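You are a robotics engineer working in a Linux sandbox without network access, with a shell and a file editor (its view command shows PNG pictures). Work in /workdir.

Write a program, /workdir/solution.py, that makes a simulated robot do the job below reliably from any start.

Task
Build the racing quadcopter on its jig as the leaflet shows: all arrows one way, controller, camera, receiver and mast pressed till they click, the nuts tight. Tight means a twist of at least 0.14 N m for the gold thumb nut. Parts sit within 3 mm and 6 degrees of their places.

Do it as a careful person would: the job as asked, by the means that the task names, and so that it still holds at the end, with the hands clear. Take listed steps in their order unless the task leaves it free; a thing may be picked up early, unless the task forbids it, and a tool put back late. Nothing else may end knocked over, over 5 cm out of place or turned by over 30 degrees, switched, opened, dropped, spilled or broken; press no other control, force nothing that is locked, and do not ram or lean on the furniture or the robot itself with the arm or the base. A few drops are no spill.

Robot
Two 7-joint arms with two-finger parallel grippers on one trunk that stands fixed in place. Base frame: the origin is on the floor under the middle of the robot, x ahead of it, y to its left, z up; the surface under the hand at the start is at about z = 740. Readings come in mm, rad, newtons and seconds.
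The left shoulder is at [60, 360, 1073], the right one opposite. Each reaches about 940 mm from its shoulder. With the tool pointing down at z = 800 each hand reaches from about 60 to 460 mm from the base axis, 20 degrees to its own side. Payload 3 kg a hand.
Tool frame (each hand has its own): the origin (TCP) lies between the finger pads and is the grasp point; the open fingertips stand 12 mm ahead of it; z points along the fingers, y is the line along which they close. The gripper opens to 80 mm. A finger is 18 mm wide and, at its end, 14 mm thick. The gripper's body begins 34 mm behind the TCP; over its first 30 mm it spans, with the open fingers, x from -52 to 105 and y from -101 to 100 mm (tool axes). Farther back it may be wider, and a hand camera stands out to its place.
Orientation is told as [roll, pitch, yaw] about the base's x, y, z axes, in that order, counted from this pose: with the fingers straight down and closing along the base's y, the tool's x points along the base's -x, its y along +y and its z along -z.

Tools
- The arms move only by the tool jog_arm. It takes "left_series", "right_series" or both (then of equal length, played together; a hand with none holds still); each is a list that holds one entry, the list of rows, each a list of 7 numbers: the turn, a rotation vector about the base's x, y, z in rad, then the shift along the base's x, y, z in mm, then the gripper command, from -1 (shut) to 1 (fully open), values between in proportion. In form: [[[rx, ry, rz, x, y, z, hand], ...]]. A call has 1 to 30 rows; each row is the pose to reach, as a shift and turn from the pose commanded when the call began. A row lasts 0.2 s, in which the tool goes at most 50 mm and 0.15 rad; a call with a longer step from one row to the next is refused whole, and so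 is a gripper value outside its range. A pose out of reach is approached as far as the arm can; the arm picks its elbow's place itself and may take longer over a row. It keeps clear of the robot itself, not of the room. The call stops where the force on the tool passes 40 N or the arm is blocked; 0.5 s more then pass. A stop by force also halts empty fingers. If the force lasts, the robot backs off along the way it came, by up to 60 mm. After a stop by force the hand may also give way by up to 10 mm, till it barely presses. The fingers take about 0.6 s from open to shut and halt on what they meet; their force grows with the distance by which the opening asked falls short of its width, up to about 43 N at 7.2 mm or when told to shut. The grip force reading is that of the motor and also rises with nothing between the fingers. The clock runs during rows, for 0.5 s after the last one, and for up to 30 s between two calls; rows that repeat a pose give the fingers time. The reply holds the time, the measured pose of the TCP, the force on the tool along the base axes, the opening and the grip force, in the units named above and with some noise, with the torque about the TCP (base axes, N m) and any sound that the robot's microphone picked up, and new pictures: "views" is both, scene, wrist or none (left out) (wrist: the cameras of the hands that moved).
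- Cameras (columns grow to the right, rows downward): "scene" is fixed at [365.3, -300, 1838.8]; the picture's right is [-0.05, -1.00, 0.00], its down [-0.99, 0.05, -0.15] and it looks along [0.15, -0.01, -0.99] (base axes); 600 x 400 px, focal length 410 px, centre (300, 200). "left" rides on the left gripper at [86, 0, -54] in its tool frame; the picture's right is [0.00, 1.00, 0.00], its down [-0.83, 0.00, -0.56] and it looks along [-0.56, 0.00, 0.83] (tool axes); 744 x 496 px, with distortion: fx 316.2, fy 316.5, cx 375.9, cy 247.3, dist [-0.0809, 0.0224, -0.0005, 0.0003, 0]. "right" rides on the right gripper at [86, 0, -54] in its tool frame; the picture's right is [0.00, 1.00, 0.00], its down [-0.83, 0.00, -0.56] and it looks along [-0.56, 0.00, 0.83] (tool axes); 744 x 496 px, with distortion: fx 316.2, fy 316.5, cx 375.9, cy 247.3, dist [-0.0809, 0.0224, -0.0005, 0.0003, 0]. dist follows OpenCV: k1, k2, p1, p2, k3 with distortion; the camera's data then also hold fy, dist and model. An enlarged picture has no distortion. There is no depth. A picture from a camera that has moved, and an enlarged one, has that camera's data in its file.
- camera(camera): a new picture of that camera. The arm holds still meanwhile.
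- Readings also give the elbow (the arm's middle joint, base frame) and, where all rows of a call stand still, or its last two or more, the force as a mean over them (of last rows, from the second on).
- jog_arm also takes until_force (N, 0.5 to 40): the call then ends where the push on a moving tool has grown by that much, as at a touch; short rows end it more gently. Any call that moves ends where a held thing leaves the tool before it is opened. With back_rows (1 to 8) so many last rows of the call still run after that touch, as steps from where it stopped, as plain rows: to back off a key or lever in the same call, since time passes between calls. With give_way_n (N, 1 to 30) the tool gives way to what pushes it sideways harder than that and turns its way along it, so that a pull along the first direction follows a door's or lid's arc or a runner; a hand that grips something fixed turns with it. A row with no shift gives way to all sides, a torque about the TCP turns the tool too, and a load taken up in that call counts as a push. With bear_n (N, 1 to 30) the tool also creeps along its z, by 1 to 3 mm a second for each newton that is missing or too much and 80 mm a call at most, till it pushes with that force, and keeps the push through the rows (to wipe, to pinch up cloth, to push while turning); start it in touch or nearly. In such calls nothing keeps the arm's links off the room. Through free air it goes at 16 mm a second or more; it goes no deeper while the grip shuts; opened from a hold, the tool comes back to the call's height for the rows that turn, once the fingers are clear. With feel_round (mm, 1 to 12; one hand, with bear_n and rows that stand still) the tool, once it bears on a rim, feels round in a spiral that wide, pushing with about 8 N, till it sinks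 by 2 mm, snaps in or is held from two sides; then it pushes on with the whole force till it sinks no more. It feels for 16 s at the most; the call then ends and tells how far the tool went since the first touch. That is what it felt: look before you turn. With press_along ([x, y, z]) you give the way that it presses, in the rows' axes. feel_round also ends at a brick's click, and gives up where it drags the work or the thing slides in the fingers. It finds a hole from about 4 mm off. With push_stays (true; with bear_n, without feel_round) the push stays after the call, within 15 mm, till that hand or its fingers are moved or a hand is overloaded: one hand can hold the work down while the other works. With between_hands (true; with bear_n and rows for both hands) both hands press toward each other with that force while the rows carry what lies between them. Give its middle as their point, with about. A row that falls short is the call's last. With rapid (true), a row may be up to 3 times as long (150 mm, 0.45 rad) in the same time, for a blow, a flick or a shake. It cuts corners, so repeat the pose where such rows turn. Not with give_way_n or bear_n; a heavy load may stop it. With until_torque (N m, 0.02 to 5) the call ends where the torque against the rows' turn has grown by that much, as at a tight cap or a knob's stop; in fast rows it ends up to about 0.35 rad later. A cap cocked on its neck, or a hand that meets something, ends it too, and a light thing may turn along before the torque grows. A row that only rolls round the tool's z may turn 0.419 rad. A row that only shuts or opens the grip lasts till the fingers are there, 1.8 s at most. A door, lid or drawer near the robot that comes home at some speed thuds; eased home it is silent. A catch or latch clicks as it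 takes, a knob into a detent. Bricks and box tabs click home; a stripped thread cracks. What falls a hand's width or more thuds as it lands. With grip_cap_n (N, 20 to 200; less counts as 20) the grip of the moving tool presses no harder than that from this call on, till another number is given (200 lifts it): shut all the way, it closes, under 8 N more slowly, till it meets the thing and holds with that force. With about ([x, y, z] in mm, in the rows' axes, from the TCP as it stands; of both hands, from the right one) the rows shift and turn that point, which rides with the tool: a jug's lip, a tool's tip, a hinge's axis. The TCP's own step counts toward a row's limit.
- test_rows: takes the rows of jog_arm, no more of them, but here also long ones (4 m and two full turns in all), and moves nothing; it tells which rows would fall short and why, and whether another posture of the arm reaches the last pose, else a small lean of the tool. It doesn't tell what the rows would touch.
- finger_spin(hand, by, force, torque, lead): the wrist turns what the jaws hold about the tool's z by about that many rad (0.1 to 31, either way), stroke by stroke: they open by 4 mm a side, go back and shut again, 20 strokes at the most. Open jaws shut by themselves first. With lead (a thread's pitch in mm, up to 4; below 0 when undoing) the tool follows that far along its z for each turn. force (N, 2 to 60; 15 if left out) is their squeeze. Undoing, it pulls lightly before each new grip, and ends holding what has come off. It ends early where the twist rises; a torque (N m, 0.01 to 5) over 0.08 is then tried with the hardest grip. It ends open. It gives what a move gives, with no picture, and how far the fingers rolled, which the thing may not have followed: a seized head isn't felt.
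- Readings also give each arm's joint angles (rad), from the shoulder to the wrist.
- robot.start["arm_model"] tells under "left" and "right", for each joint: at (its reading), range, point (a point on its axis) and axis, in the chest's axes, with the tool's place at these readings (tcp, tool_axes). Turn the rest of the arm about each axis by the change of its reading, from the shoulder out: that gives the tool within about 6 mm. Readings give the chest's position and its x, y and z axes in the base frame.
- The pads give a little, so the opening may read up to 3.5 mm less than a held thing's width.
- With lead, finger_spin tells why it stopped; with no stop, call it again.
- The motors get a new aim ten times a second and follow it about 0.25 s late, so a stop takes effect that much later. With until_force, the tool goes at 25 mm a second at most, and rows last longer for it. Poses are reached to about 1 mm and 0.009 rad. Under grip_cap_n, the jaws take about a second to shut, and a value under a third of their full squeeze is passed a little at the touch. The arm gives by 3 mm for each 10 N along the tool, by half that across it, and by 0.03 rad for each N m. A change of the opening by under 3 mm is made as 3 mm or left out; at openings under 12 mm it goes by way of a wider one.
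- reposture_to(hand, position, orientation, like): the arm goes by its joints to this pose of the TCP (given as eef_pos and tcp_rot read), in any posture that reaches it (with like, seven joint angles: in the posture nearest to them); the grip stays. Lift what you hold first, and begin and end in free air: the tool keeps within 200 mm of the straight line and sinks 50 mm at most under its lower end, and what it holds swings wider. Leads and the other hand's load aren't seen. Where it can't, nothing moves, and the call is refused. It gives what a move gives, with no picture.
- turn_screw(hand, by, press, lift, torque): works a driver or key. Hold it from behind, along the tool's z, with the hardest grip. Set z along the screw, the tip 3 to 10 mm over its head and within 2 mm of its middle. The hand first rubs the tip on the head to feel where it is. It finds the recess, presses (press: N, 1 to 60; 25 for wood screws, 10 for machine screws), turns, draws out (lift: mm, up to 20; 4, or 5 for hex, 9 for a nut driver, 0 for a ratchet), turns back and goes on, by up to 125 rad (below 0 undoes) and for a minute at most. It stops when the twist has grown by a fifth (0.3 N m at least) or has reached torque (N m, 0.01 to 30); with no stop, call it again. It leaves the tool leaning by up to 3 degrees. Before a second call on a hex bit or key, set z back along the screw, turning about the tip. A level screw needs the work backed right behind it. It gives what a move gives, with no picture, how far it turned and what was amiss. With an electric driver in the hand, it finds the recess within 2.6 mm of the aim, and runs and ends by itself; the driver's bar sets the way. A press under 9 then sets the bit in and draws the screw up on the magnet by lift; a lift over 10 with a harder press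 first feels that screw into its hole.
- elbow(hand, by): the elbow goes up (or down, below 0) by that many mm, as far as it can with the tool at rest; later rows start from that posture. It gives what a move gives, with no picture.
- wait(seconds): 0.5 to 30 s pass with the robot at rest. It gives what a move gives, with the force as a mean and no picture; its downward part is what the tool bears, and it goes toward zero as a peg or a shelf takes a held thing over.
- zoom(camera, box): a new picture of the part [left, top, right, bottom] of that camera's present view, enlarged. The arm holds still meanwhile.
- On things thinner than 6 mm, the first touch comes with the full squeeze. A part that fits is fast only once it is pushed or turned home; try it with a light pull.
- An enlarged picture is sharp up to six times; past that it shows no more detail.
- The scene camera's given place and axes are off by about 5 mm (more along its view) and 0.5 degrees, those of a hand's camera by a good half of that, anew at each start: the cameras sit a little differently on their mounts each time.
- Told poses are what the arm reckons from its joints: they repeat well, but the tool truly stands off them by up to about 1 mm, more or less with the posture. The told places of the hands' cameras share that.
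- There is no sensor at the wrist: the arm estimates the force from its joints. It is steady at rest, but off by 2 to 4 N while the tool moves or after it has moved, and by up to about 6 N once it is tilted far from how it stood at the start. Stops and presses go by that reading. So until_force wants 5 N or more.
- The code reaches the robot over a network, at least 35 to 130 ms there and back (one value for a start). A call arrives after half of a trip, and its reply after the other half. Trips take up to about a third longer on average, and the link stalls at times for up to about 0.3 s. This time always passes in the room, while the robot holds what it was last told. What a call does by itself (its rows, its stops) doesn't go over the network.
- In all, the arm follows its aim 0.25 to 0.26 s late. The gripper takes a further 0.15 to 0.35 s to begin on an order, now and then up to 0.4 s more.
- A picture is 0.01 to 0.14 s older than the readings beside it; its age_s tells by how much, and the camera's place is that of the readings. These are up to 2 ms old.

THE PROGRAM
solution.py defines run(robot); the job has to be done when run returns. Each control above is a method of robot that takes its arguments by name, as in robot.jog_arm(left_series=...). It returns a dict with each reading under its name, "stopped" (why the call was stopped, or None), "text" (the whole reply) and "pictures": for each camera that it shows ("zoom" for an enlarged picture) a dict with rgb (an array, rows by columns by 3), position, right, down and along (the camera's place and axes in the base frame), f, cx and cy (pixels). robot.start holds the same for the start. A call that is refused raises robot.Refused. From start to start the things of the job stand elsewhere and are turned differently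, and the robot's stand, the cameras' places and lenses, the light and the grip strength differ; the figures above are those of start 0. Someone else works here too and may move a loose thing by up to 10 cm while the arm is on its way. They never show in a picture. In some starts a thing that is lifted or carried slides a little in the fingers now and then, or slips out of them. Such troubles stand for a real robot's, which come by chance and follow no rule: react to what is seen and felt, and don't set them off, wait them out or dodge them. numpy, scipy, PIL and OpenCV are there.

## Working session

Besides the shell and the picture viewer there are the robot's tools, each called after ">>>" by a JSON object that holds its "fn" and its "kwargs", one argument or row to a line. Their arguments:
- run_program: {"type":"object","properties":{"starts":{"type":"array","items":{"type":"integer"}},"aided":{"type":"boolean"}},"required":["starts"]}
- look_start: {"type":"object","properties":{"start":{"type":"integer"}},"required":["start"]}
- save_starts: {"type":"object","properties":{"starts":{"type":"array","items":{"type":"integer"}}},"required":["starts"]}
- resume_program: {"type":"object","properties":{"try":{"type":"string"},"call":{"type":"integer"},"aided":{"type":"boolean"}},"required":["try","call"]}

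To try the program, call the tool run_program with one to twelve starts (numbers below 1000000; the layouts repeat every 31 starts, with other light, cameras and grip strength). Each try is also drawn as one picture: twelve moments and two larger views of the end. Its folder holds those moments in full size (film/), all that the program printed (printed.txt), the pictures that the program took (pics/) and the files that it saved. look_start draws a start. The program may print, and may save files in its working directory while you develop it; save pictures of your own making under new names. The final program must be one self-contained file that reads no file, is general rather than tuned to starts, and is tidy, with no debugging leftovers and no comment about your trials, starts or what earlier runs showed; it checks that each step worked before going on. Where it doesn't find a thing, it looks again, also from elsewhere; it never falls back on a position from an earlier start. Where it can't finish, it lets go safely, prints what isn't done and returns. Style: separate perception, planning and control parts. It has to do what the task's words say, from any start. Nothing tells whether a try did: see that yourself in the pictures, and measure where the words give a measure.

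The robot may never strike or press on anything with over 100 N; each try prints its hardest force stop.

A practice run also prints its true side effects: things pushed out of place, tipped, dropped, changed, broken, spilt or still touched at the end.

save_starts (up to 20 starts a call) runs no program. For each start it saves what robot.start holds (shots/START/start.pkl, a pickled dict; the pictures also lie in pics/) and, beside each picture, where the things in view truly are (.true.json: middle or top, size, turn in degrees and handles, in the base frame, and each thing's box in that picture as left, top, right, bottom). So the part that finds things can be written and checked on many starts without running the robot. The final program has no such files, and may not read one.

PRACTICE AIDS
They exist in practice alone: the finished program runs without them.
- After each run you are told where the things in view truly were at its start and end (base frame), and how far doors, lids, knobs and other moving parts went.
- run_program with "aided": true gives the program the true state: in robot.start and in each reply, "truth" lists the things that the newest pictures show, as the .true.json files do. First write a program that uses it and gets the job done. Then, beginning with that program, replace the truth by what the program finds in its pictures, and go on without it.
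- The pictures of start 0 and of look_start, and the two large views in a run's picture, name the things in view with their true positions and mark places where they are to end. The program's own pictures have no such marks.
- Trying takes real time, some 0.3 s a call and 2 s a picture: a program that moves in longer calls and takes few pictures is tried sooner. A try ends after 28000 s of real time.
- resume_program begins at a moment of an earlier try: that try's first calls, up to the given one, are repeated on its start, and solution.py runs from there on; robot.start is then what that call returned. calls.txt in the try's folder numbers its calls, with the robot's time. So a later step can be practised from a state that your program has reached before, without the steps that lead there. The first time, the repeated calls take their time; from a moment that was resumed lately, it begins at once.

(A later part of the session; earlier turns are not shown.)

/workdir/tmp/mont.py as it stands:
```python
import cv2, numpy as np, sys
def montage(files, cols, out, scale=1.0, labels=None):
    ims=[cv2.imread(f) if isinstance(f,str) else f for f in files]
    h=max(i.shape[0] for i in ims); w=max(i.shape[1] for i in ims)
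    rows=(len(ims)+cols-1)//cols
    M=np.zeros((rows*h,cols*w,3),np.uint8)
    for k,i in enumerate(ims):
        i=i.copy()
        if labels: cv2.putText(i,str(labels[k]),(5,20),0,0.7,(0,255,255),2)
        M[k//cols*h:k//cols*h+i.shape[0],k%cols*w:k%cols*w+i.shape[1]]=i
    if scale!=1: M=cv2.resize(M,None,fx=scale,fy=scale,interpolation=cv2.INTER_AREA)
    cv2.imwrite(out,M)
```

View /workdir/tmp/m.png

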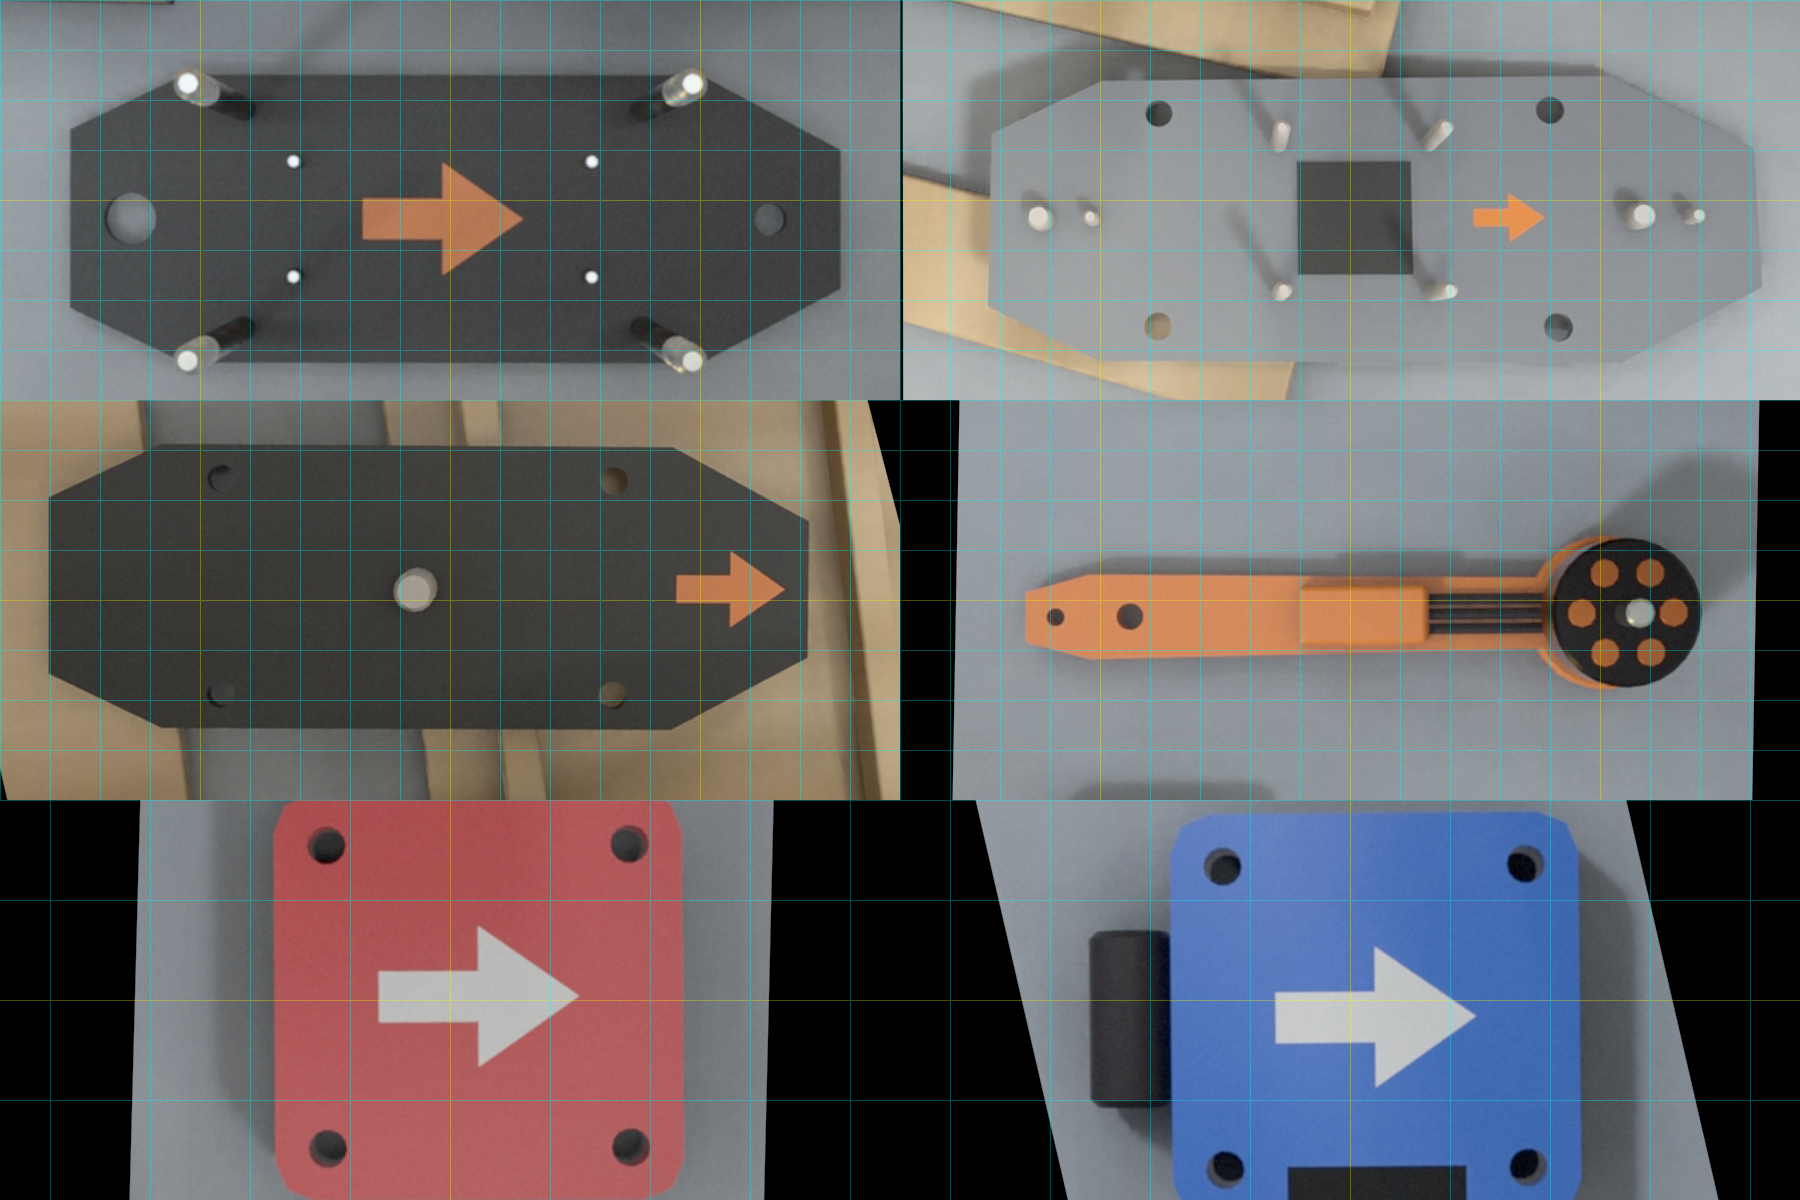

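View /workdir/tmp/m1.png

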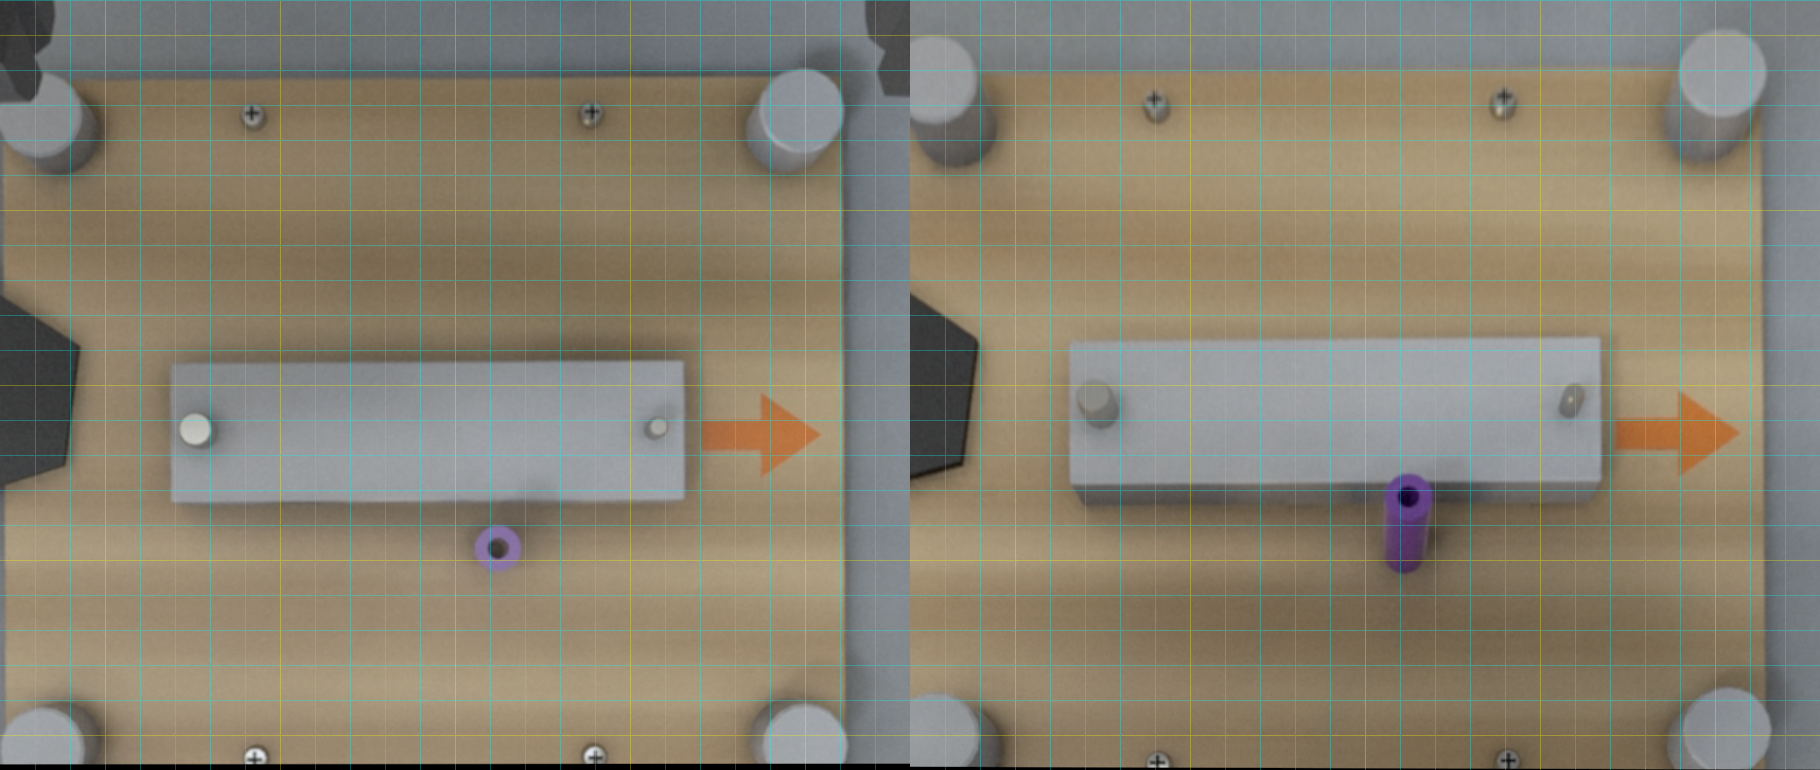

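```bash
cd /workdir; cat > src/a_geometry.py <<'E'
import itertools
from collections import namedtuple

import cv2
import numpy as np
from scipy.spatial import ConvexHull
from scipy.spatial.transform import Rotation

# =====================================================================================
# Geometry (mm and rad; a pose is a 4 x 4 matrix)
# =====================================================================================

DEG = np.pi / 180
UP = np.array([0.0, 0.0, 1.0])


def shift(x=0.0, y=0.0, z=0.0):
    pose = np.eye(4)
    pose[:3, 3] = x, y, z
    return pose


def turn(x=0.0, y=0.0, z=0.0):
    """The pose of a rotation vector."""
    pose = np.eye(4)
    pose[:3, :3] = cv2.Rodrigues(np.array([x, y, z], float))[0]
    return pose


def motion(step):
    """The pose of six numbers: a shift, then a rotation vector."""
    pose = turn(*step[3:6])
    pose[:3, 3] = step[:3]
    return pose


def flat(x, y, z, yaw):
    return motion([x, y, z, 0, 0, yaw])


def inverse(pose):
    back = np.eye(4)
    back[:3, :3] = pose[:3, :3].T
    back[:3, 3] = -pose[:3, :3].T @ pose[:3, 3]
    return back


def apply(pose, points):
    return np.asarray(points, float) @ pose[:3, :3].T + pose[:3, 3]


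def moved(pose, step):
    """The pose shifted, and turned about its own origin, along the base's axes."""
    result = turn(*step[3:6]) @ pose
    result[:3, 3] = pose[:3, 3] + step[:3]
    return result


def step_between(start, end):
    """The step for which moved(start, step) is end."""
    spin = Rotation.from_matrix(end[:3, :3] @ start[:3, :3].T).as_rotvec()
    return np.r_[end[:3, 3] - start[:3, 3], spin]


def yaw_of(pose):
    return np.arctan2(pose[1, 0], pose[0, 0])


def tilt_of(pose):
    return np.arccos(np.clip(pose[2, 2], -1, 1))


def wrap(angle):
    return (angle + np.pi) % (2 * np.pi) - np.pi


def norm(vectors):
    return np.linalg.norm(vectors, axis=-1)


def unit(vectors):
    return vectors / (norm(vectors)[..., None] + 1e-12)


def circle(x, y, radius, corners=None):
    angles = np.linspace(0, 2 * np.pi, corners or (24 if radius < 5.5 else 40), endpoint=False)
    return np.c_[x + radius * np.cos(angles), y + radius * np.sin(angles)]


def mirrored(half):
    """A closed outline from its half on the +y side."""
    return np.array(list(half) + [(x, -y) for x, y in half[::-1] if y != 0], float)


def at_height(outline, z):
    return np.c_[outline, np.full(len(outline), float(z))]


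def prism(outline, low, high):
    return np.vstack([at_height(outline, low), at_height(outline, high)])


def box(x0, x1, y0, y1, z0, z1):
    return np.array(list(itertools.product((x0, x1), (y0, y1), (z0, z1))), float)


def lathe(x, y, *profile):
    """An upright round solid from its (radius, height) pairs."""
    corners = len(circle(0, 0, profile[0][0]))
    return np.vstack([at_height(circle(x, y, radius, corners), z) for radius, z in profile])


def cylinder(x, y, radius, low, high):
    return lathe(x, y, (radius, low), (radius, high))


def rod(start, end, radius):
    start, end = np.array(start, float), np.array(end, float)
    way = unit(end - start)
    side = unit(np.cross(way, UP))
    ring = circle(0, 0, radius) @ np.array([side, np.cross(way, side)])
    return np.vstack([start + ring, end + ring])


def rounded_box(x0, x1, y0, y1, z0, z1, radius):
    ball = unit(np.array([p for p in itertools.product((0, 0.45, 1), repeat=3) if max(p) == 1]))
    inner = box(x0 + radius, x1 - radius, y0 + radius, y1 - radius, z0 + radius, z1 - radius)
    return np.vstack([corner + radius * ball * out for corner, out in zip(inner, box(-1, 1, -1, 1, -1, 1))])


class Solid:
    """A convex solid, as its bounding planes."""

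    def __init__(self, corners):
        self.corners = corners
        self.hull = ConvexHull(corners)
        self.planes = np.unique(self.hull.equations.round(4), axis=0)
        self.middle = (corners.min(0) + corners.max(0)) / 2
        self.radius = norm(corners - self.middle).max()

    def gaps(self, points):
        """A lower bound of each point's distance; below zero inside."""
        return (points @ self.planes[:, :3].T + self.planes[:, 3]).max(1)

    def hides(self, points, eye, grown):
        """Which points the solid, grown by that much, hides from the eye."""
        rays = eye - points
        share = np.clip(((self.middle - points) * rays).sum(1) / (rays * rays).sum(1), 0, 1)
        hidden = norm(points + share[:, None] * rays - self.middle) < self.radius + max(grown, 0)
        if hidden.any():
            height = points[hidden] @ self.planes[:, :3].T + self.planes[:, 3] - grown
            slope = rays[hidden] @ self.planes[:, :3].T
            cut = -height / np.where(np.abs(slope) < 1e-9, 1e-9, slope)
            enter = np.where(slope <= -1e-9, cut, 0).max(1)
            leave = np.where(slope > -1e-9, cut, 1).min(1)
            hidden[hidden] = np.maximum(enter, 0) < leave
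        return hidden


class Shape:
    """A rigid thing: convex solids, and outlines (holes, prints) that face up in its own frame."""

    def __init__(self, solids, marks=(), spacing=1.0):
        self.solids = [Solid(corners) for corners in solids]
        self.corners = np.vstack(list(solids) + list(marks))
        ends, sides, first = [], [], 0
        for solid in self.solids:
            normals = solid.hull.equations[:, :3]
            for face, (triangle, others) in enumerate(zip(solid.hull.simplices, solid.hull.neighbors)):
                for k, other in enumerate(others):
                    if face < other and normals[face] @ normals[other] < 0.99999:
                        ends.append(first + np.delete(triangle, k))
                        sides.append((normals[face], normals[other]))
            first += len(solid.corners)
        for mark in marks:
            ends += [first + np.array([k, (k + 1) % len(mark)]) for k in range(len(mark))]
            sides += [(UP, UP)] * len(mark)
            first += len(mark)
        ends, sides = np.array(ends), np.array(sides)
        lengths = norm(self.corners[ends[:, 1]] - self.corners[ends[:, 0]])
        counts = np.maximum(1, np.round(lengths / spacing)).astype(int)
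        edge = np.repeat(np.arange(len(ends)), counts)
        self.ends, self.sides, self.lengths = ends[edge], sides[edge], (lengths / counts)[edge]
        self.share = np.concatenate([(np.arange(n) + 0.5) / n for n in counts])[:, None]
        start, end = self.corners[self.ends[:, 0]], self.corners[self.ends[:, 1]]
        self.points, self.tangents = start + self.share * (end - start), unit(end - start)
        bend = (self.sides[:, 0] * self.sides[:, 1]).sum(1)
        self.sharp = (bend < 0.5) | (bend == 1)
        self.middle = (self.corners.min(0) + self.corners.max(0)) / 2
        self.radius = norm(self.corners - self.middle).max()

    def hides(self, points, eye, grown=-0.05):
        hidden = np.zeros(len(points), bool)
        for solid in self.solids:
            hidden[~hidden] = solid.hides(points[~hidden], eye, grown)
        return hidden

    def edges_seen(self, eye, most):
        """Indices of up to so many edge points that show from the eye (given in the shape's frame)."""
        facing = np.einsum("nkj,nj->nk", self.sides, eye - self.points) > 0
        seen = np.flatnonzero((facing[:, 0] != facing[:, 1]) | (facing[:, 0] & self.sharp))
        run = np.cumsum(self.lengths[seen])
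        seen = seen[np.unique(np.searchsorted(run, np.linspace(0, run[-1], most, endpoint=False)))]
        return seen[~self.hides(self.points[seen], eye)]

    def gaps(self, points):
        return np.min([solid.gaps(points) for solid in self.solids], axis=0)
E
cat > src/c_vision.py <<'E'
# =====================================================================================
# Perception, part 1: pictures, and fitting a shape's edges to them
# =====================================================================================

Fit = namedtuple("Fit", "pose score spread")


class View:
    """A picture with the pose of its camera (x right, y down, z ahead)."""

    def __init__(self, picture, camera, hiders=()):
        self.rgb = np.ascontiguousarray(picture["rgb"])
        self.focal = np.array([picture["f"], picture.get("fy", picture["f"])])
        self.centre = np.array([picture["cx"], picture["cy"]])
        self.lens = np.array(picture.get("dist", np.zeros(5)), float)
        self.size = np.array(self.rgb.shape[1::-1])
        self.camera = camera
        self.hiders = list(hiders)
        self.cache = {}

    @property
    def eye(self):
        return self.camera[:3, 3]

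    def pixels(self, local):
        """Where points given in the camera's frame show."""
        flat_points = np.clip(local[..., :2] / np.maximum(local[..., 2:], 1e-3), -2, 2)
        if self.lens.any():
            k1, k2, p1, p2, _ = self.lens
            x, y = flat_points[..., 0], flat_points[..., 1]
            r2 = x * x + y * y
            gain = 1 + k1 * r2 + k2 * r2 * r2
            flat_points = np.stack([x * gain + 2 * p1 * x * y + p2 * (r2 + 2 * x * x),
                                    y * gain + p1 * (r2 + 2 * y * y) + 2 * p2 * x * y], -1)
        return flat_points * self.focal + self.centre

    def project(self, points):
        return self.pixels(apply(inverse(self.camera), points))

    def holds(self, pixels, border=2):
        return ((pixels >= border) & (pixels < self.size - 1 - border)).all(-1)

    def shows(self, points, border=2):
        """Which points lie in the picture, and behind nothing that is known to be in the way."""
        shown = self.holds(self.project(points), border)
        for shape, pose in self.hiders:
            back = inverse(pose)
            shown[shown] = ~shape.hides(apply(back, points[shown]), apply(back, self.eye), 0.5)
        return shown

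    def on_level(self, pixels, z):
        """Where the rays through these pixels meet the height z."""
        matrix = np.array([[self.focal[0], 0, self.centre[0]], [0, self.focal[1], self.centre[1]], [0, 0, 1]])
        rays = cv2.undistortPoints(np.array(pixels, float).reshape(-1, 1, 2), matrix, self.lens)[:, 0]
        rays = at_height(rays, 1) @ self.camera[:3, :3].T
        return self.eye + rays * ((z - self.eye[2]) / np.minimum(rays[:, 2], -1e-3))[:, None]

    def scale(self, point):
        """Pixels to a millimetre at that point."""
        return self.focal[0] / max(apply(inverse(self.camera), point)[2], 20)

    def tones(self, blur):
        """The picture, smoothed, on a scale that gives edges in dark places their due."""
        if blur not in self.cache:
            smooth = cv2.GaussianBlur(self.rgb.astype(np.float32), (0, 0), blur)
            self.cache[blur] = np.sqrt((smooth + 4) / (self.rgb.mean() + 4)).astype(np.float32)
        return self.cache[blur]

    def edge_maps(self, reach):
        """For eight directions, how clear an edge lies within so many pixels, from 0 to 1."""
        key = ("edges", reach)
        if key not in self.cache:
            tones = self.tones(1.0)
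            across, down = (cv2.Sobel(tones, cv2.CV_32F, *way, scale=1 / 8) for way in ((1, 0), (0, 1)))
            xx, xy, yy = ((a * b).sum(2) for a, b in ((across, across), (across, down), (down, down)))
            strength = np.sqrt(xx + yy)
            ridge = np.maximum(strength - cv2.GaussianBlur(strength, (0, 0), 3.0) * 0.8, 0)
            clear = ridge / (ridge + 0.008)
            direction = np.arctan2(2 * xy, xx - yy)
            disc = cv2.getStructuringElement(cv2.MORPH_ELLIPSE, (2 * reach + 1,) * 2)
            maps = []
            for k in range(8):
                agree = np.clip(np.cos(direction - k * np.pi / 4) * 2.5 - 1.2, 0, 1)
                spread = cv2.dilate((clear * agree).astype(np.float32), disc)
                maps.append(cv2.GaussianBlur(spread, (0, 0), 0.5 + 0.4 * reach))
            self.cache[key] = np.array(maps)
        return self.cache[key]

    def edge_offsets(self, pixels, normals, reach):
        """The likeliest edge across each pixel: its offset, strength, and whether it gets brighter."""
        span = int(np.ceil(1.5 * reach)) + 3
        steps = np.arange(-span, span + 1, dtype=np.float32)
        line = pixels[:, None] + steps[None, :, None] * normals[:, None]
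        side = normals[:, None, ::-1] * [1, -1]
        profile = sum(cv2.remap(self.tones(0.8), (line + k * side).astype(np.float32), None, cv2.INTER_LINEAR,
                                borderMode=cv2.BORDER_REPLICATE) for k in (-1.2, 0, 1.2)) / 3
        change = (profile[:, 2:] - profile[:, :-2]) / 2
        slope = norm(change)
        before, here, after = slope[:, :-2], slope[:, 1:-1], slope[:, 2:]
        peak = (here >= before) & (here > after)
        offset = steps[2:-2] + np.where(peak, (before - after) / np.minimum(2 * (before - 2 * here + after), -1e-9), 0)
        merit = peak * here / (here + 0.03) * np.exp(-0.5 * (offset / reach) ** 2)
        rows, best = np.arange(len(pixels)), merit.argmax(1)
        return offset[rows, best], (here * peak)[rows, best], np.sign(change[rows, best + 1].sum(1))


def outline(shape, pose, view, most):
    """The shape's edge points that show in the view: their indices, pixels and normals in the picture."""
    seen = shape.edges_seen(apply(inverse(pose), view.eye), most)
    seen = seen[view.shows(apply(pose, shape.points[seen]))]
    pixels = view.project(apply(pose, shape.points[seen]))
    along = unit(view.project(apply(pose, shape.points[seen] + 0.1 * shape.tangents[seen])) - pixels)
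    return seen, pixels, along[:, ::-1] * [1, -1]


def align(sights, spreads, reaches, most=500):
    """Finds the numbers that bring shapes' edges onto the edges in pictures.

    A sight is (shape, view, place), where place(numbers) is the shape's pose in the camera's frame.
    The numbers start at zero, and are expected to stay within their spreads. Each reach (mm) is one
    round of matching. Returns the numbers, the share of edge points that matched, and the covariance.
    """
    count = len(spreads)
    spreads = np.r_[spreads, 0.3]
    numbers = np.zeros(count + 1)
    for reach in reaches:
        matches = []
        for shape, view, place in sights:
            pose = view.camera @ place(numbers[:count])
            seen, pixels, normals = outline(shape, pose, view, most)
            if len(seen):
                window = float(np.clip(reach * view.scale(apply(pose, shape.middle)), 1.2, 25))
                offset, strength, polarity = view.edge_offsets(pixels, normals, window)
                matches.append((view, place, shape.points[seen], normals, (pixels * normals).sum(1) + offset,
                                strength, polarity, np.full(len(seen), window)))
        if not matches:
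            return numbers[:count], 0.0, np.diag(spreads[:count] ** 2)

        def misses(trial):
            return np.concatenate([(view.pixels(apply(place(trial[:count]), points)) * normals).sum(1)
                                   - found + trial[count] * polarity
                                   for view, place, points, normals, found, _, polarity, _ in matches])

        strength, window = (np.concatenate([match[k] for match in matches]) for k in (5, 7))
        trust = strength ** 2 / (strength ** 2 + 0.015 ** 2)
        miss = misses(numbers)
        slopes = np.stack([(misses(numbers + 1e-3 * step) - miss) * 1e3 for step in np.diag(spreads)], 1)
        change = np.zeros(count + 1)
        for tolerance in (1.0, 0.6, 0.4, 0.4):
            left = miss + slopes @ change
            weights = trust / (1 + (left / (tolerance * window)) ** 2) ** 2 / (0.8 + 0.2 * window) ** 2
            normal = slopes.T @ (slopes * weights[:, None]) + np.eye(count + 1)
            change = -np.linalg.solve(normal, slopes.T @ (weights * miss) + numbers / spreads)
        numbers = numbers + change * spreads
    matched = float(np.mean(trust / (1 + ((miss + slopes @ change) / window) ** 4)))
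    covariance = np.linalg.inv(normal) * np.outer(spreads, spreads)
    return numbers[:count], matched, covariance[:count, :count]


def refine(shape, pose, views, spreads, reaches=(1.5, 0.8, 0.4, 0.25, 0.25), most=500):
    """The pose near this one that fits best; spreads bound its shift and turn along the base's axes."""
    pivot = shift(*shape.middle)

    def changed(step):
        return moved(pose @ pivot, step) @ inverse(pivot)

    sights = [(shape, view, lambda step, back=inverse(view.camera): back @ changed(step)) for view in views]
    step, score, covariance = align(sights, np.array(spreads, float), reaches, most)
    return Fit(changed(step), score, np.sqrt(np.diag(covariance)))


def edge_scores(shape, pose, views, steps, reach, most=160):
    """How well the edges agree with the pictures after each of many steps (as in moved, about the middle)."""
    middle = apply(pose, shape.middle)
    spins = Rotation.from_rotvec(steps[:, 3:]).as_matrix()
    total, count = np.zeros(len(steps)), 0
    for view in views:
        seen, _, normals = outline(shape, pose, view, most)
        if len(seen):
            maps = view.edge_maps(int(np.clip(round(reach * view.scale(middle)), 1, 9)))
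            direction = np.round(np.arctan2(normals[:, 1], normals[:, 0]) * 8 / np.pi).astype(int) % 8
            points = (apply(pose, shape.points[seen]) - middle) @ spins.transpose(0, 2, 1) + steps[:, None, :3]
            pixels = np.clip(np.round(view.project(points + middle)).astype(int), 0, view.size - 1)
            total += maps[direction, pixels[..., 1], pixels[..., 0]].sum(1)
            count += len(seen)
    return total / max(count, 25)


def grid(*ranges):
    """All steps on a grid; each of six ranges is (extent, pitch), or 0 for none."""
    axes = [np.arange(-int(r[0] / r[1]), int(r[0] / r[1]) + 1) * r[1] if r else [0.0] for r in ranges]
    return np.array(list(itertools.product(*axes)))


def best_step(shape, pose, views, steps, reach):
    """The pose after the step that suits the pictures best, and its score."""
    scores = edge_scores(shape, pose, views, steps, reach)
    pivot = shift(*shape.middle)
    return moved(pose @ pivot, steps[scores.argmax()]) @ inverse(pivot), scores.max()
E
cat > tmp/dims.py <<'E'
import sys,pickle,numpy as np,cv2
sys.path.insert(0,'/workdir/tmp')
for f in ('a_geometry','c_vision'): exec(open(f'/workdir/src/{f}.py').read())
from mont import montage
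np.set_printoptions(suppress=True,precision=2,linewidth=170)
def arrow(x,L,z): return at_height(mirrored([(x-L/2,.13*L),(x,.13*L),(x,.35*L),(x+L/2,0)]),z)
def four(x,y): return [(x,y),(x,-y),(-x,y),(-x,-y)]
def pin(x,y,r,lo,hi,c,h=None): return lathe(x,y,(r,lo),(r,hi-(h or c)),(r-c,hi))
def hole(x,y,r,z): return at_height(circle(x,y,r),z)
def plate(d): return prism(mirrored([(d['x0'],d['y0']),(d['x1'],d['w']),(d['x2'],d['w']),(d['x3'],d['y3'])]),0,d['t'])
PL=dict(x0=-75,y0=18,x1=-52,w=29,x2=52,x3=80,y3=14,t=3)
def bottom(d): t=d['t']; return [plate(d)]+[pin(x,y,d['sr'],t,d['sh'],d['sc'],d['sch']) for x,y in four(d['sx'],d['sy'])]+[pin(x,y,d['pr'],t,d['ph'],.5) for x,y in four(d['px'],d['py'])],[arrow(d['ax'],d['aL'],t+d['az']),hole(d['h1'],0,d['r1'],t),hole(d['h2'],0,d['r2'],t)]
def deck(d): t=d['t']; return [plate(d)]+[pin(x,y,d['pr'],t,d['ph'],.6,1.2) for x,y in four(d['px'],d['px'])]+[pin(d['g%d'%k],0,d['gr%d'%(k%2)],t,d['gh'],.6) for k in range(4)],[arrow(d['ax'],d['aL'],t),at_height(mirrored([(-d['q'],d['q']),(d['q'],d['q'])]),d['qz'])]+[hole(x,y,d['sr'],t) for x,y in four(d['sx'],d['sy'])]
def top(d): t=d['t']; return [plate(d),pin(d['px'],0,d['pr'],t,d['ph'],d['pc'])],[arrow(d['ax'],d['aL'],t)]+[hole(x,y,d['sr'],t) for x,y in four(d['sx'],d['sy'])]
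def arm(d):
    t=d['t'];m=d['m']
    return [prism(mirrored([(d['x0'],d['y0']),(d['x1'],d['y1']),(m-12,d['y2'])]),0,t),cylinder(m,0,d['dr'],0,t),rounded_box(d['e0'],d['e1'],-d['ew'],d['ew'],t-2,d['eh'],1.2),pin(m,0,d['mr'],d['m0'],d['m1'],.8),cylinder(m,0,d['br'],t,d['m0']),pin(m,0,2.5,d['m1'],d['sh'],.5)],[hole(0,0,d['r1'],t),hole(d['h2'],0,d['r2'],t)]+[hole(m+x,y,d['or'],d['m1']) for x,y in circle(0,0,d['oR'],6)]
def sq(a,c,e): return mirrored([(-a,a-c),(-a+e,a-e),(-a+c,a),(a-c,a),(a-e,a-e),(a,a-c)])
def red(d): t=d['t']; return [prism(sq(d['a'],d['c'],d['e']),d['z0'],t),prism(sq(d['b'],d['c'],d['e']),0,d['z0'])],[arrow(d['ax'],d['aL'],t)]+[hole(x,y,d['r'],t) for x,y in four(d['px'],d['px'])]
def blue(d): t=d['t']; return [prism(sq(d['a'],d['c'],d['e']),0,t),rod((d['cx'],-d['cl'],d['cz']),(d['cx'],d['cl'],d['cz']),d['cr'])],[arrow(d['ax'],d['aL'],t),at_height(np.array([(-d['s'],d['s0']),(d['s'],d['s0']),(d['s'],d['s1']),(-d['s'],d['s1'])]),t)]+[hole(x,y,d['r'],t) for x,y in four(d['px'],d['px'])]
def oct_(a,b,c): return mirrored([(-a,b-c),(-a+c,b),(a-c,b),(a,b-c)])
def green(d): a,b=d['a'],d['b']; return [rounded_box(-a,a,-b,b,d['z0'],d['t'],d['r']),prism(oct_(d['a2'],d['b2'],d['c']),0,d['z0'])]+[rod((-a,s*d['y0'],d['za']),(d['x1'],s*d['y1'],d['zb']),d['ar']) for s in(1,-1)],[]
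def yellow(d): a,b=d['a'],d['b']; return [rounded_box(-a,a,-b,b,d['z0'],d['t'],d['r']),prism(oct_(d['a2'],d['b2'],d['c']),0,d['z0']),apply(shift(0,0,d['lz'])@turn(0,np.pi/2,0),pin(0,0,d['lr'],a,d['lx'],d['lc']))],[]
def nut(d): return [cylinder(0,0,d['r'],d['z0'],d['t']),cylinder(0,0,d['r0'],0,d['z0'])],[hole(0,0,d['h'],d['t'])]
def standoff(d): return [cylinder(0,0,d['r'],0,d['t'])],[hole(0,0,d['h'],d['t'])]
def mast(d): r=d['r'];c=d['c'];t=d['t']; return [lathe(0,0,(r,d['z2']),(r,t-c),(r-.13*c,t-.5*c),(r-.5*c,t-.13*c),(r-c,t)),cylinder(0,0,d['r0'],0,d['z0']),cylinder(0,0,d['r1'],d['z0'],d['z1']),cylinder(0,0,d['rs'],d['z1'],d['z2'])],[]
def jig(d): t=d['t'];h=d['h']; return [box(-d['a'],d['a'],-d['b'],d['b'],0,t),box(d['x0'],d['x1'],-d['w'],d['w'],t,h),pin(d['h1'],0,d['r1'],h,d['ph'],.8),pin(d['h2'],0,d['r2'],h,d['ph'],.8)]+[pin(x,y,d['sr'],t,d['sh'],.5) for x,y in four(d['sx'],d['sy'])],[arrow(d['ax'],d['aL'],t)]
M=dict(
bottom=(bottom,dict(PL,sr=2.5,sh=52,sc=1,sch=1.5,sx=40,sy=22,pr=1.5,ph=7,px=30,py=11.5,ax=0,aL=32,az=0,h1=-63,r1=5,h2=66,r2=3)),
deck=(deck,dict(PL,pr=1.5,ph=22,px=15.25,g0=-64,g1=-54,g2=57,g3=67,gr0=2.5,gr1=1.5,gh=8,ax=31,aL=14,q=11.5,qz=3.5,sr=2.8,sx=40,sy=22)),
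top=(top,dict(PL,px=0,pr=4,ph=12,pc=1,ax=64,aL=22,sr=2.8,sx=40,sy=22)),
orange=(arm,{'t':5,'m':95,'x0':-21,'y0':5,'x1':-8,'y1':8.5,'y2':7,'dr':15.5,'e0':34,'e1':58,'ew':6,'eh':9,'mr':13.8,'m0':9,'m1':26,'br':12.5,'sh':34,'r1':2.75,'h2':-15,'r2':1.75,'or':2.5,'oR':8.3}),
red=(red,dict(a=20.5,b=20,c=4,e=1.2,z0=3.5,t=10,ax=3,aL=20,r=1.8,px=15.25)),
blue=(blue,dict(a=20.5,c=4,e=1.2,t=9,ax=3,aL=20,r=1.8,px=15.25,cx=-25,cl=9,cz=4.5,cr=4.2,s=9,s0=-15,s1=-19)),
green=(green,dict(a=11,b=9.5,z0=6,t=16,r=1.5,a2=11,b2=9.5,c=1,y0=5,za=12,x1=-28,y1=11.5,zb=14,ar=1.2)),
yellow=(yellow,dict(a=11,b=9.5,z0=6,t=24,r=1.5,a2=11,b2=9.5,c=1,lz=15,lr=7,lx=20,lc=1)),
nut=(nut,dict(r=9.8,z0=3,t=12,r0=8,h=2.6)),
standoff=(standoff,dict(r=6,t=30,h=2.8)),
mast=(mast,dict(r=19,c=3,t=44,z2=35,r0=13,z0=10,r1=8,z1=13,rs=3.5)),
jig=(jig,dict(a=120,b=100,t=6,x0=-70,x1=75,w=20,h=16,h1=-63,r1=4.75,h2=66,r2=2.75,ph=22,sr=12,sh=19,sx=105,sy=90,ax=97,aL=34)))
M['white']=M['orange']
def campose(p):
    T=np.eye(4); R=np.array([p['right'],p['down'],p['along']]).T; u,_,v=np.linalg.svd(R); T[:3,:3]=u@v; T[:3,3]=p['position']; return T
def draw(view,items,most=1500):
    im=(255*(view.rgb[:,:,::-1]/255.)**.7).astype('u1').copy()
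    for sh,T in items:
        for p in outline(sh,T,view,most)[1]: cv2.circle(im,tuple((p*16).astype(int)),12,(0,255,0),-1,cv2.LINE_AA,4)
    return im
E
cat > tmp/fit1.py <<'E'
exec(open('/workdir/tmp/dims.py').read())
import time
o=pickle.load(open('runs/006_start4/survey.pkl','rb'))
def at(c,yaw,sh,R=np.eye(4)): return shift(*c)@turn(0,0,yaw*DEG)@R@shift(*-sh.middle)
S={k:Shape(*f(d)) for k,(f,d) in M.items()}
init=dict(bottom=([478,-3,766],-88),deck=([515,199,761],-166,turn(0,9*DEG,0)),top=([669,60,760],83,turn(0,-6*DEG,0)),orange=([651,-376,757],-89),white=([742,-364,757],-60),red=([588,-332,745],-179),blue=([370,-402,744.5],-13),green=([483,-438,748],-106),yellow=([436,-503,749.5],149,turn(-np.pi/2,0,0)),nut=([462,-201,746],0),standoff=([673,287,755],0),mast=([737,268,762],0),jig=([647,-121,751],-89.5))
ims=[];res={}
for k,v in init.items():
    sh=S[k]; T0=at(v[0],v[1],sh,*v[2:]); row=[]
    for i,s in enumerate(o):
        if s['name']!=k: continue
        V=View(s['pic'],campose(s['pic'])); t=time.time()
        c=V.camera[:3,:3]; g=grid((5,.7),(5,.7),0,0,0,0); g[:,:3]=g[:,:3]@c.T
        T,sc=best_step(sh,T0,[V],g,0.6)
        f=refine(sh,T,[V],[2,2,2]+([.05]*3 if k in('deck','top') else [.005,.005,.02]))
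        row.append(f'{i}:{sc:.2f}/{f.score:.2f}'); res[i]=f.pose
        if len(row)==2: ims.append(draw(V,[(sh,f.pose)]))
    print(k,row,round(time.time()-t,2))
pickle.dump(res,open('tmp/init4.pkl','wb'))
montage(ims[:4]+ims[5:],4,'tmp/m.png',0.65)
E
python3 tmp/fit1.py
```

```text
bottom ['31:0.85/0.86', '32:0.84/0.81', '33:0.82/0.86', '34:0.83/0.85', '35:0.84/0.86'] 0.09
deck ['36:0.50/0.81', '37:0.49/0.40', '38:0.45/0.39', '39:0.54/0.44', '40:0.44/0.43'] 0.09
top ['41:0.59/0.97', '42:0.64/0.84', '43:0.65/0.95', '44:0.66/0.89'] 0.09
orange ['18:0.81/0.74', '19:0.78/0.64', '20:0.69/0.63', '21:0.72/0.61', '22:0.76/0.66'] 0.1
white ['23:0.87/0.75', '24:0.72/0.62'] 0.1
red ['14:0.78/0.83', '15:0.81/0.72', '16:0.82/0.70', '17:0.80/0.68'] 0.11
blue ['0:0.81/0.85', '1:0.82/0.83', '2:0.82/0.85', '3:0.79/0.86'] 0.09
green ['10:0.81/0.77', '11:0.79/0.73', '12:0.77/0.73', '13:0.79/0.77'] 0.11
yellow ['4:0.65/0.57', '5:0.66/0.53', '6:0.62/0.55', '7:0.67/0.52', '8:0.67/0.61', '9:0.69/0.67'] 0.12
nut ['29:0.79/0.74', '30:0.85/0.75'] 0.12
standoff ['48:0.89/0.97', '49:0.84/0.92', '50:0.88/0.98'] 0.11
mast ['45:0.71/0.96', '46:0.75/0.69', '47:0.77/0.56'] 0.11
jig ['25:0.49/0.45', '26:0.48/0.50', '27:0.45/0.51', '28:0.41/0.40'] 0.09
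```

View /workdir/tmp/m.png

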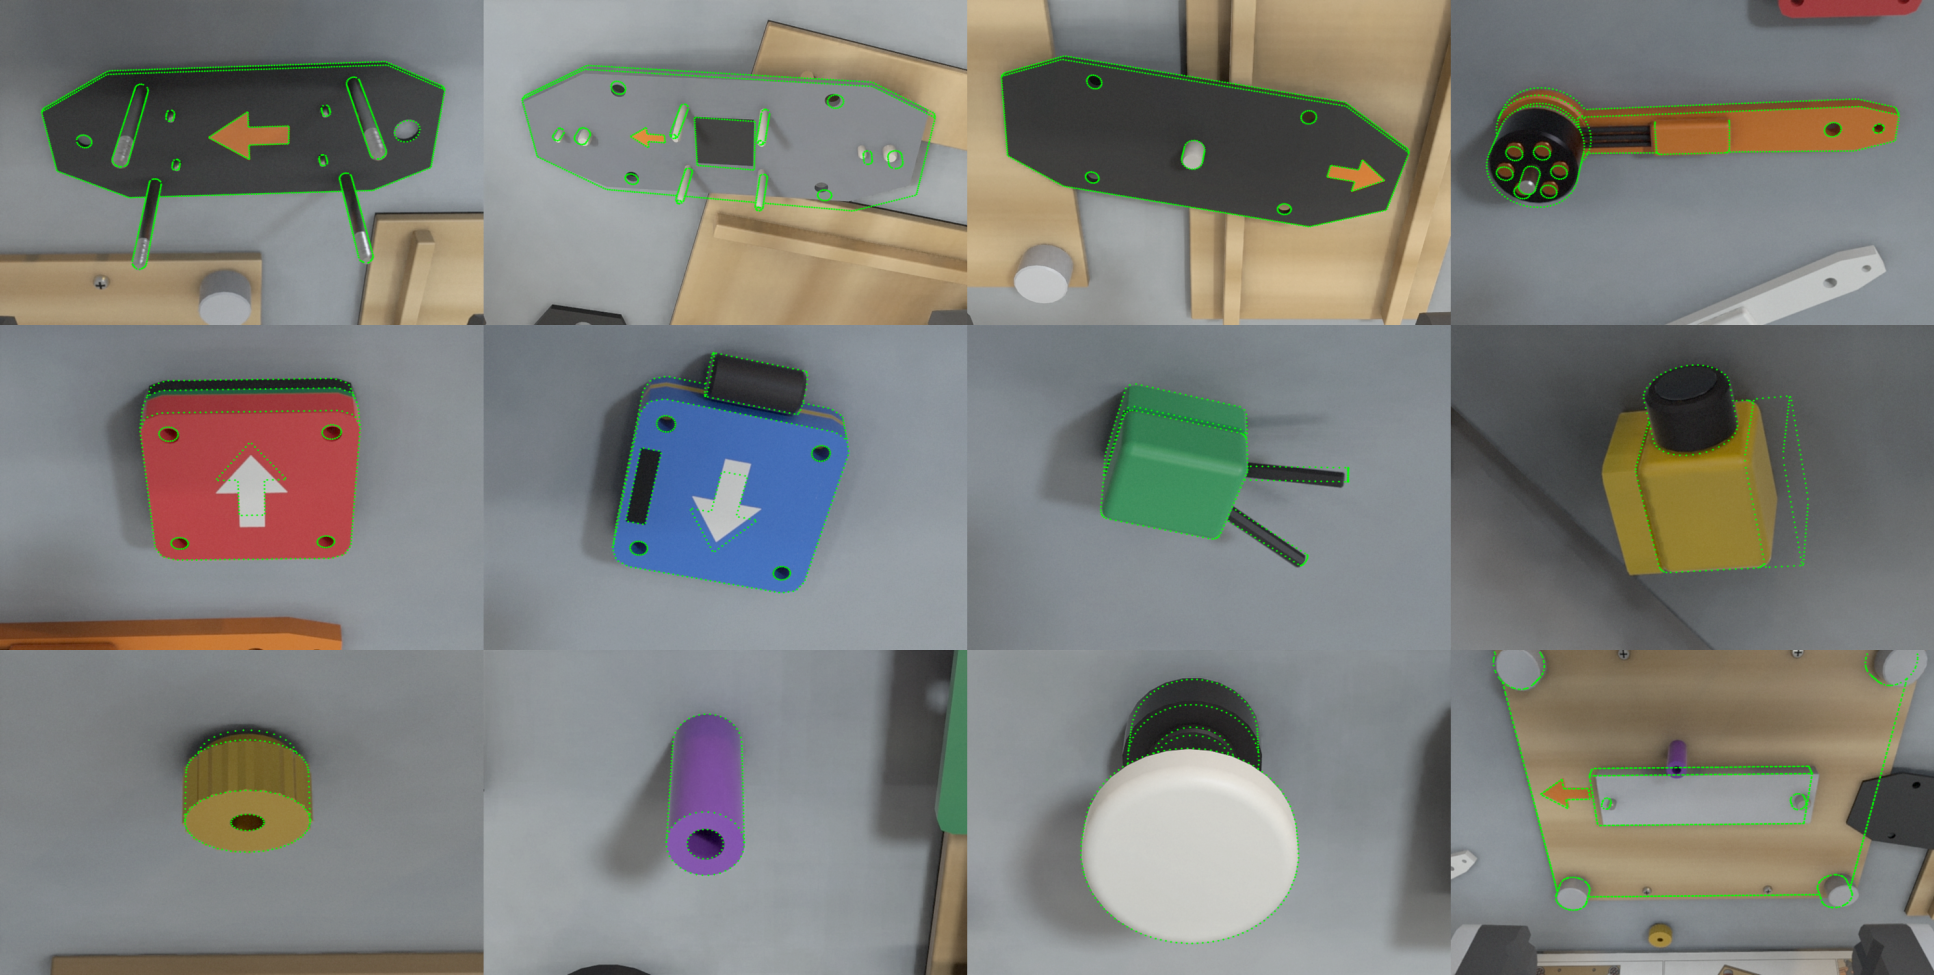

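```bash
cd /workdir; cat > tmp/fit2.py <<'E'
exec(open('/workdir/tmp/dims.py').read())
from xlib import rpy
o=pickle.load(open('runs/006_start4/survey.pkl','rb')); res=pickle.load(open('tmp/init4.pkl','rb'))
M['red'][1]['ax']=0;M['blue'][1]['ax']=0
M['jig'][1].update(a=118,x0=-72,x1=73,h1=-65,h2=65.5,sx=104,ax=95)
for i in range(4,10): res[i]=shift(436,-503,749.5)@turn(0,0,149*DEG)@turn(np.pi/2,0,0)@shift(-4.5,0,-12)
V={i:View(s['pic'],campose(s['pic'])) for i,s in enumerate(o)}
for i in (37,38,39,40): res[i]=res[36]
for i in (25,26,27,28): res[i]=flat(647,-121,740,-89.5*DEG)
def fitdims(f,d,idx,T,reaches,dsd=1.0,fixed={}):
    keys=list(d); d=dict(d); d0=dict(d)
    for reach in reaches:
        sh=Shape(*f(d)); dV=[]
        for k in keys:
            a,b=f({**d,k:d[k]+1e-3}); dV.append((np.vstack(list(a)+list(b))-sh.corners)*1e3)
        dV=np.array(dV); n=len(keys)+6*len(idx)+1; J=[];r=[];w=[];win=[]
        for a,i in enumerate(idx):
            v=V[i]; seen,px,nr=outline(sh,T[i],v,1500); W=np.clip(reach*v.scale(T[i][:3,3]),1.2,25)
            off,st,pol=v.edge_offsets(px,nr,W); P=sh.points[seen]; j=np.zeros((len(seen),n))
            dP=dV[:,sh.ends[seen,0]]*(1-sh.share[seen])+dV[:,sh.ends[seen,1]]*sh.share[seen]
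            for k in range(len(keys)): j[:,k]=((v.project(apply(T[i],P+1e-3*dP[k]))-px)*nr).sum(1)*1e3
            for k in range(6): j[:,len(keys)+6*a+k]=((v.project(apply(moved(T[i],np.eye(6)[k]*1e-5),P))-px)*nr).sum(1)*1e5
            j[:,-1]=pol
            J.append(j);r.append(off);w.append(st**2/(st**2+.015**2));win.append(np.full(len(seen),W))
        J,r,w,win=np.vstack(J),np.concatenate(r),np.concatenate(w),np.concatenate(win)
        sd=np.r_[[fixed.get(k,dsd) for k in keys],np.tile([2,2,2,.005,.005,.01],len(idx)),.5]; x0=np.r_[[d[k]-d0[k] for k in keys],np.zeros(n-len(keys))]
        x=np.zeros(n)
        for tol in (1,.6,.4,.4):
            ww=w/(1+((r-J@x)/(tol*win))**2)**2/4
            H=J.T@(J*ww[:,None])+np.diag(1/sd**2); x=np.linalg.solve(H,J.T@(ww*r)-x0/sd**2)
        for k,key in enumerate(keys): d[key]+=x[k]
        for a,i in enumerate(idx): T[i]=moved(T[i],x[len(keys)+6*a:len(keys)+6*a+6])
    return d,np.mean(w/(1+((r-J@x)/win)**4)),x[-1]
if __name__=='__main__':
  fx=dict(bottom=dict(sx=.01,sy=.3,px=.05),deck=dict(sx=.01,t=.3,g0=.3),top=dict(sx=.01),orange=dict(m=.3,t=.3),red=dict(px=.01,t=.1),blue=dict(px=.01,t=.1),green=dict(t=.02,b=.3),yellow=dict(t=.02),nut=dict(t=.05),standoff=dict(t=.01),mast=dict(r=.02,t=.1),jig=dict(b=.02,t=.05))
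  fx['white']=fx['orange']; ims=[]; D={}
  for k,(f,d) in M.items():
    idx=[i for i,s in enumerate(o) if s['name']==k]; sh=Shape(*f(d))
    if k in('yellow','deck','jig'):
        for i in idx:
            g=grid((4,.7),(4,.7),(3,3),0,0,0); g[:,:3]=g[:,:3]@V[i].camera[:3,:3].T
            res[i]=refine(sh,best_step(sh,res[i],[V[i]],g,.6)[0],[V[i]],[2,2,2,.01,.01,.02],(2.5,1.5,1)).pose
    d,sc,b=fitdims(f,d,idx,res,[2,2,1.5,1,1,.6,.4,.3,.3],fixed=fx[k]); D[k]=d
    print(k,round(sc,2),round(b,2),' '.join(f'{a}={b:.2f}' for a,b in d.items()))
    if k in('deck','orange','yellow','mast','jig','nut'): ims.append(draw(V[idx[-2 if k!='mast' else -1]],[(Shape(*f(d)),res[idx[-2 if k!='mast' else -1]])]))
  pickle.dump((res,D),open('tmp/fit4.pkl','wb'))
  montage(ims,3,'tmp/m.png',0.75)
E
PYTHONPATH=. python3 tmp/fit2.py
```

```text
Traceback (most recent call last):
  File "/workdir/tmp/fit2.py", line 1, in <module>
    exec(open('/workdir/tmp/dims.py').read())
    ~~~~^^^^^^^^^^^^^^^^^^^^^^^^^^^^^^^^^^^^^
  File "<string>", line 1, in <module>
ModuleNotFoundError: No module named 'cv2'
```

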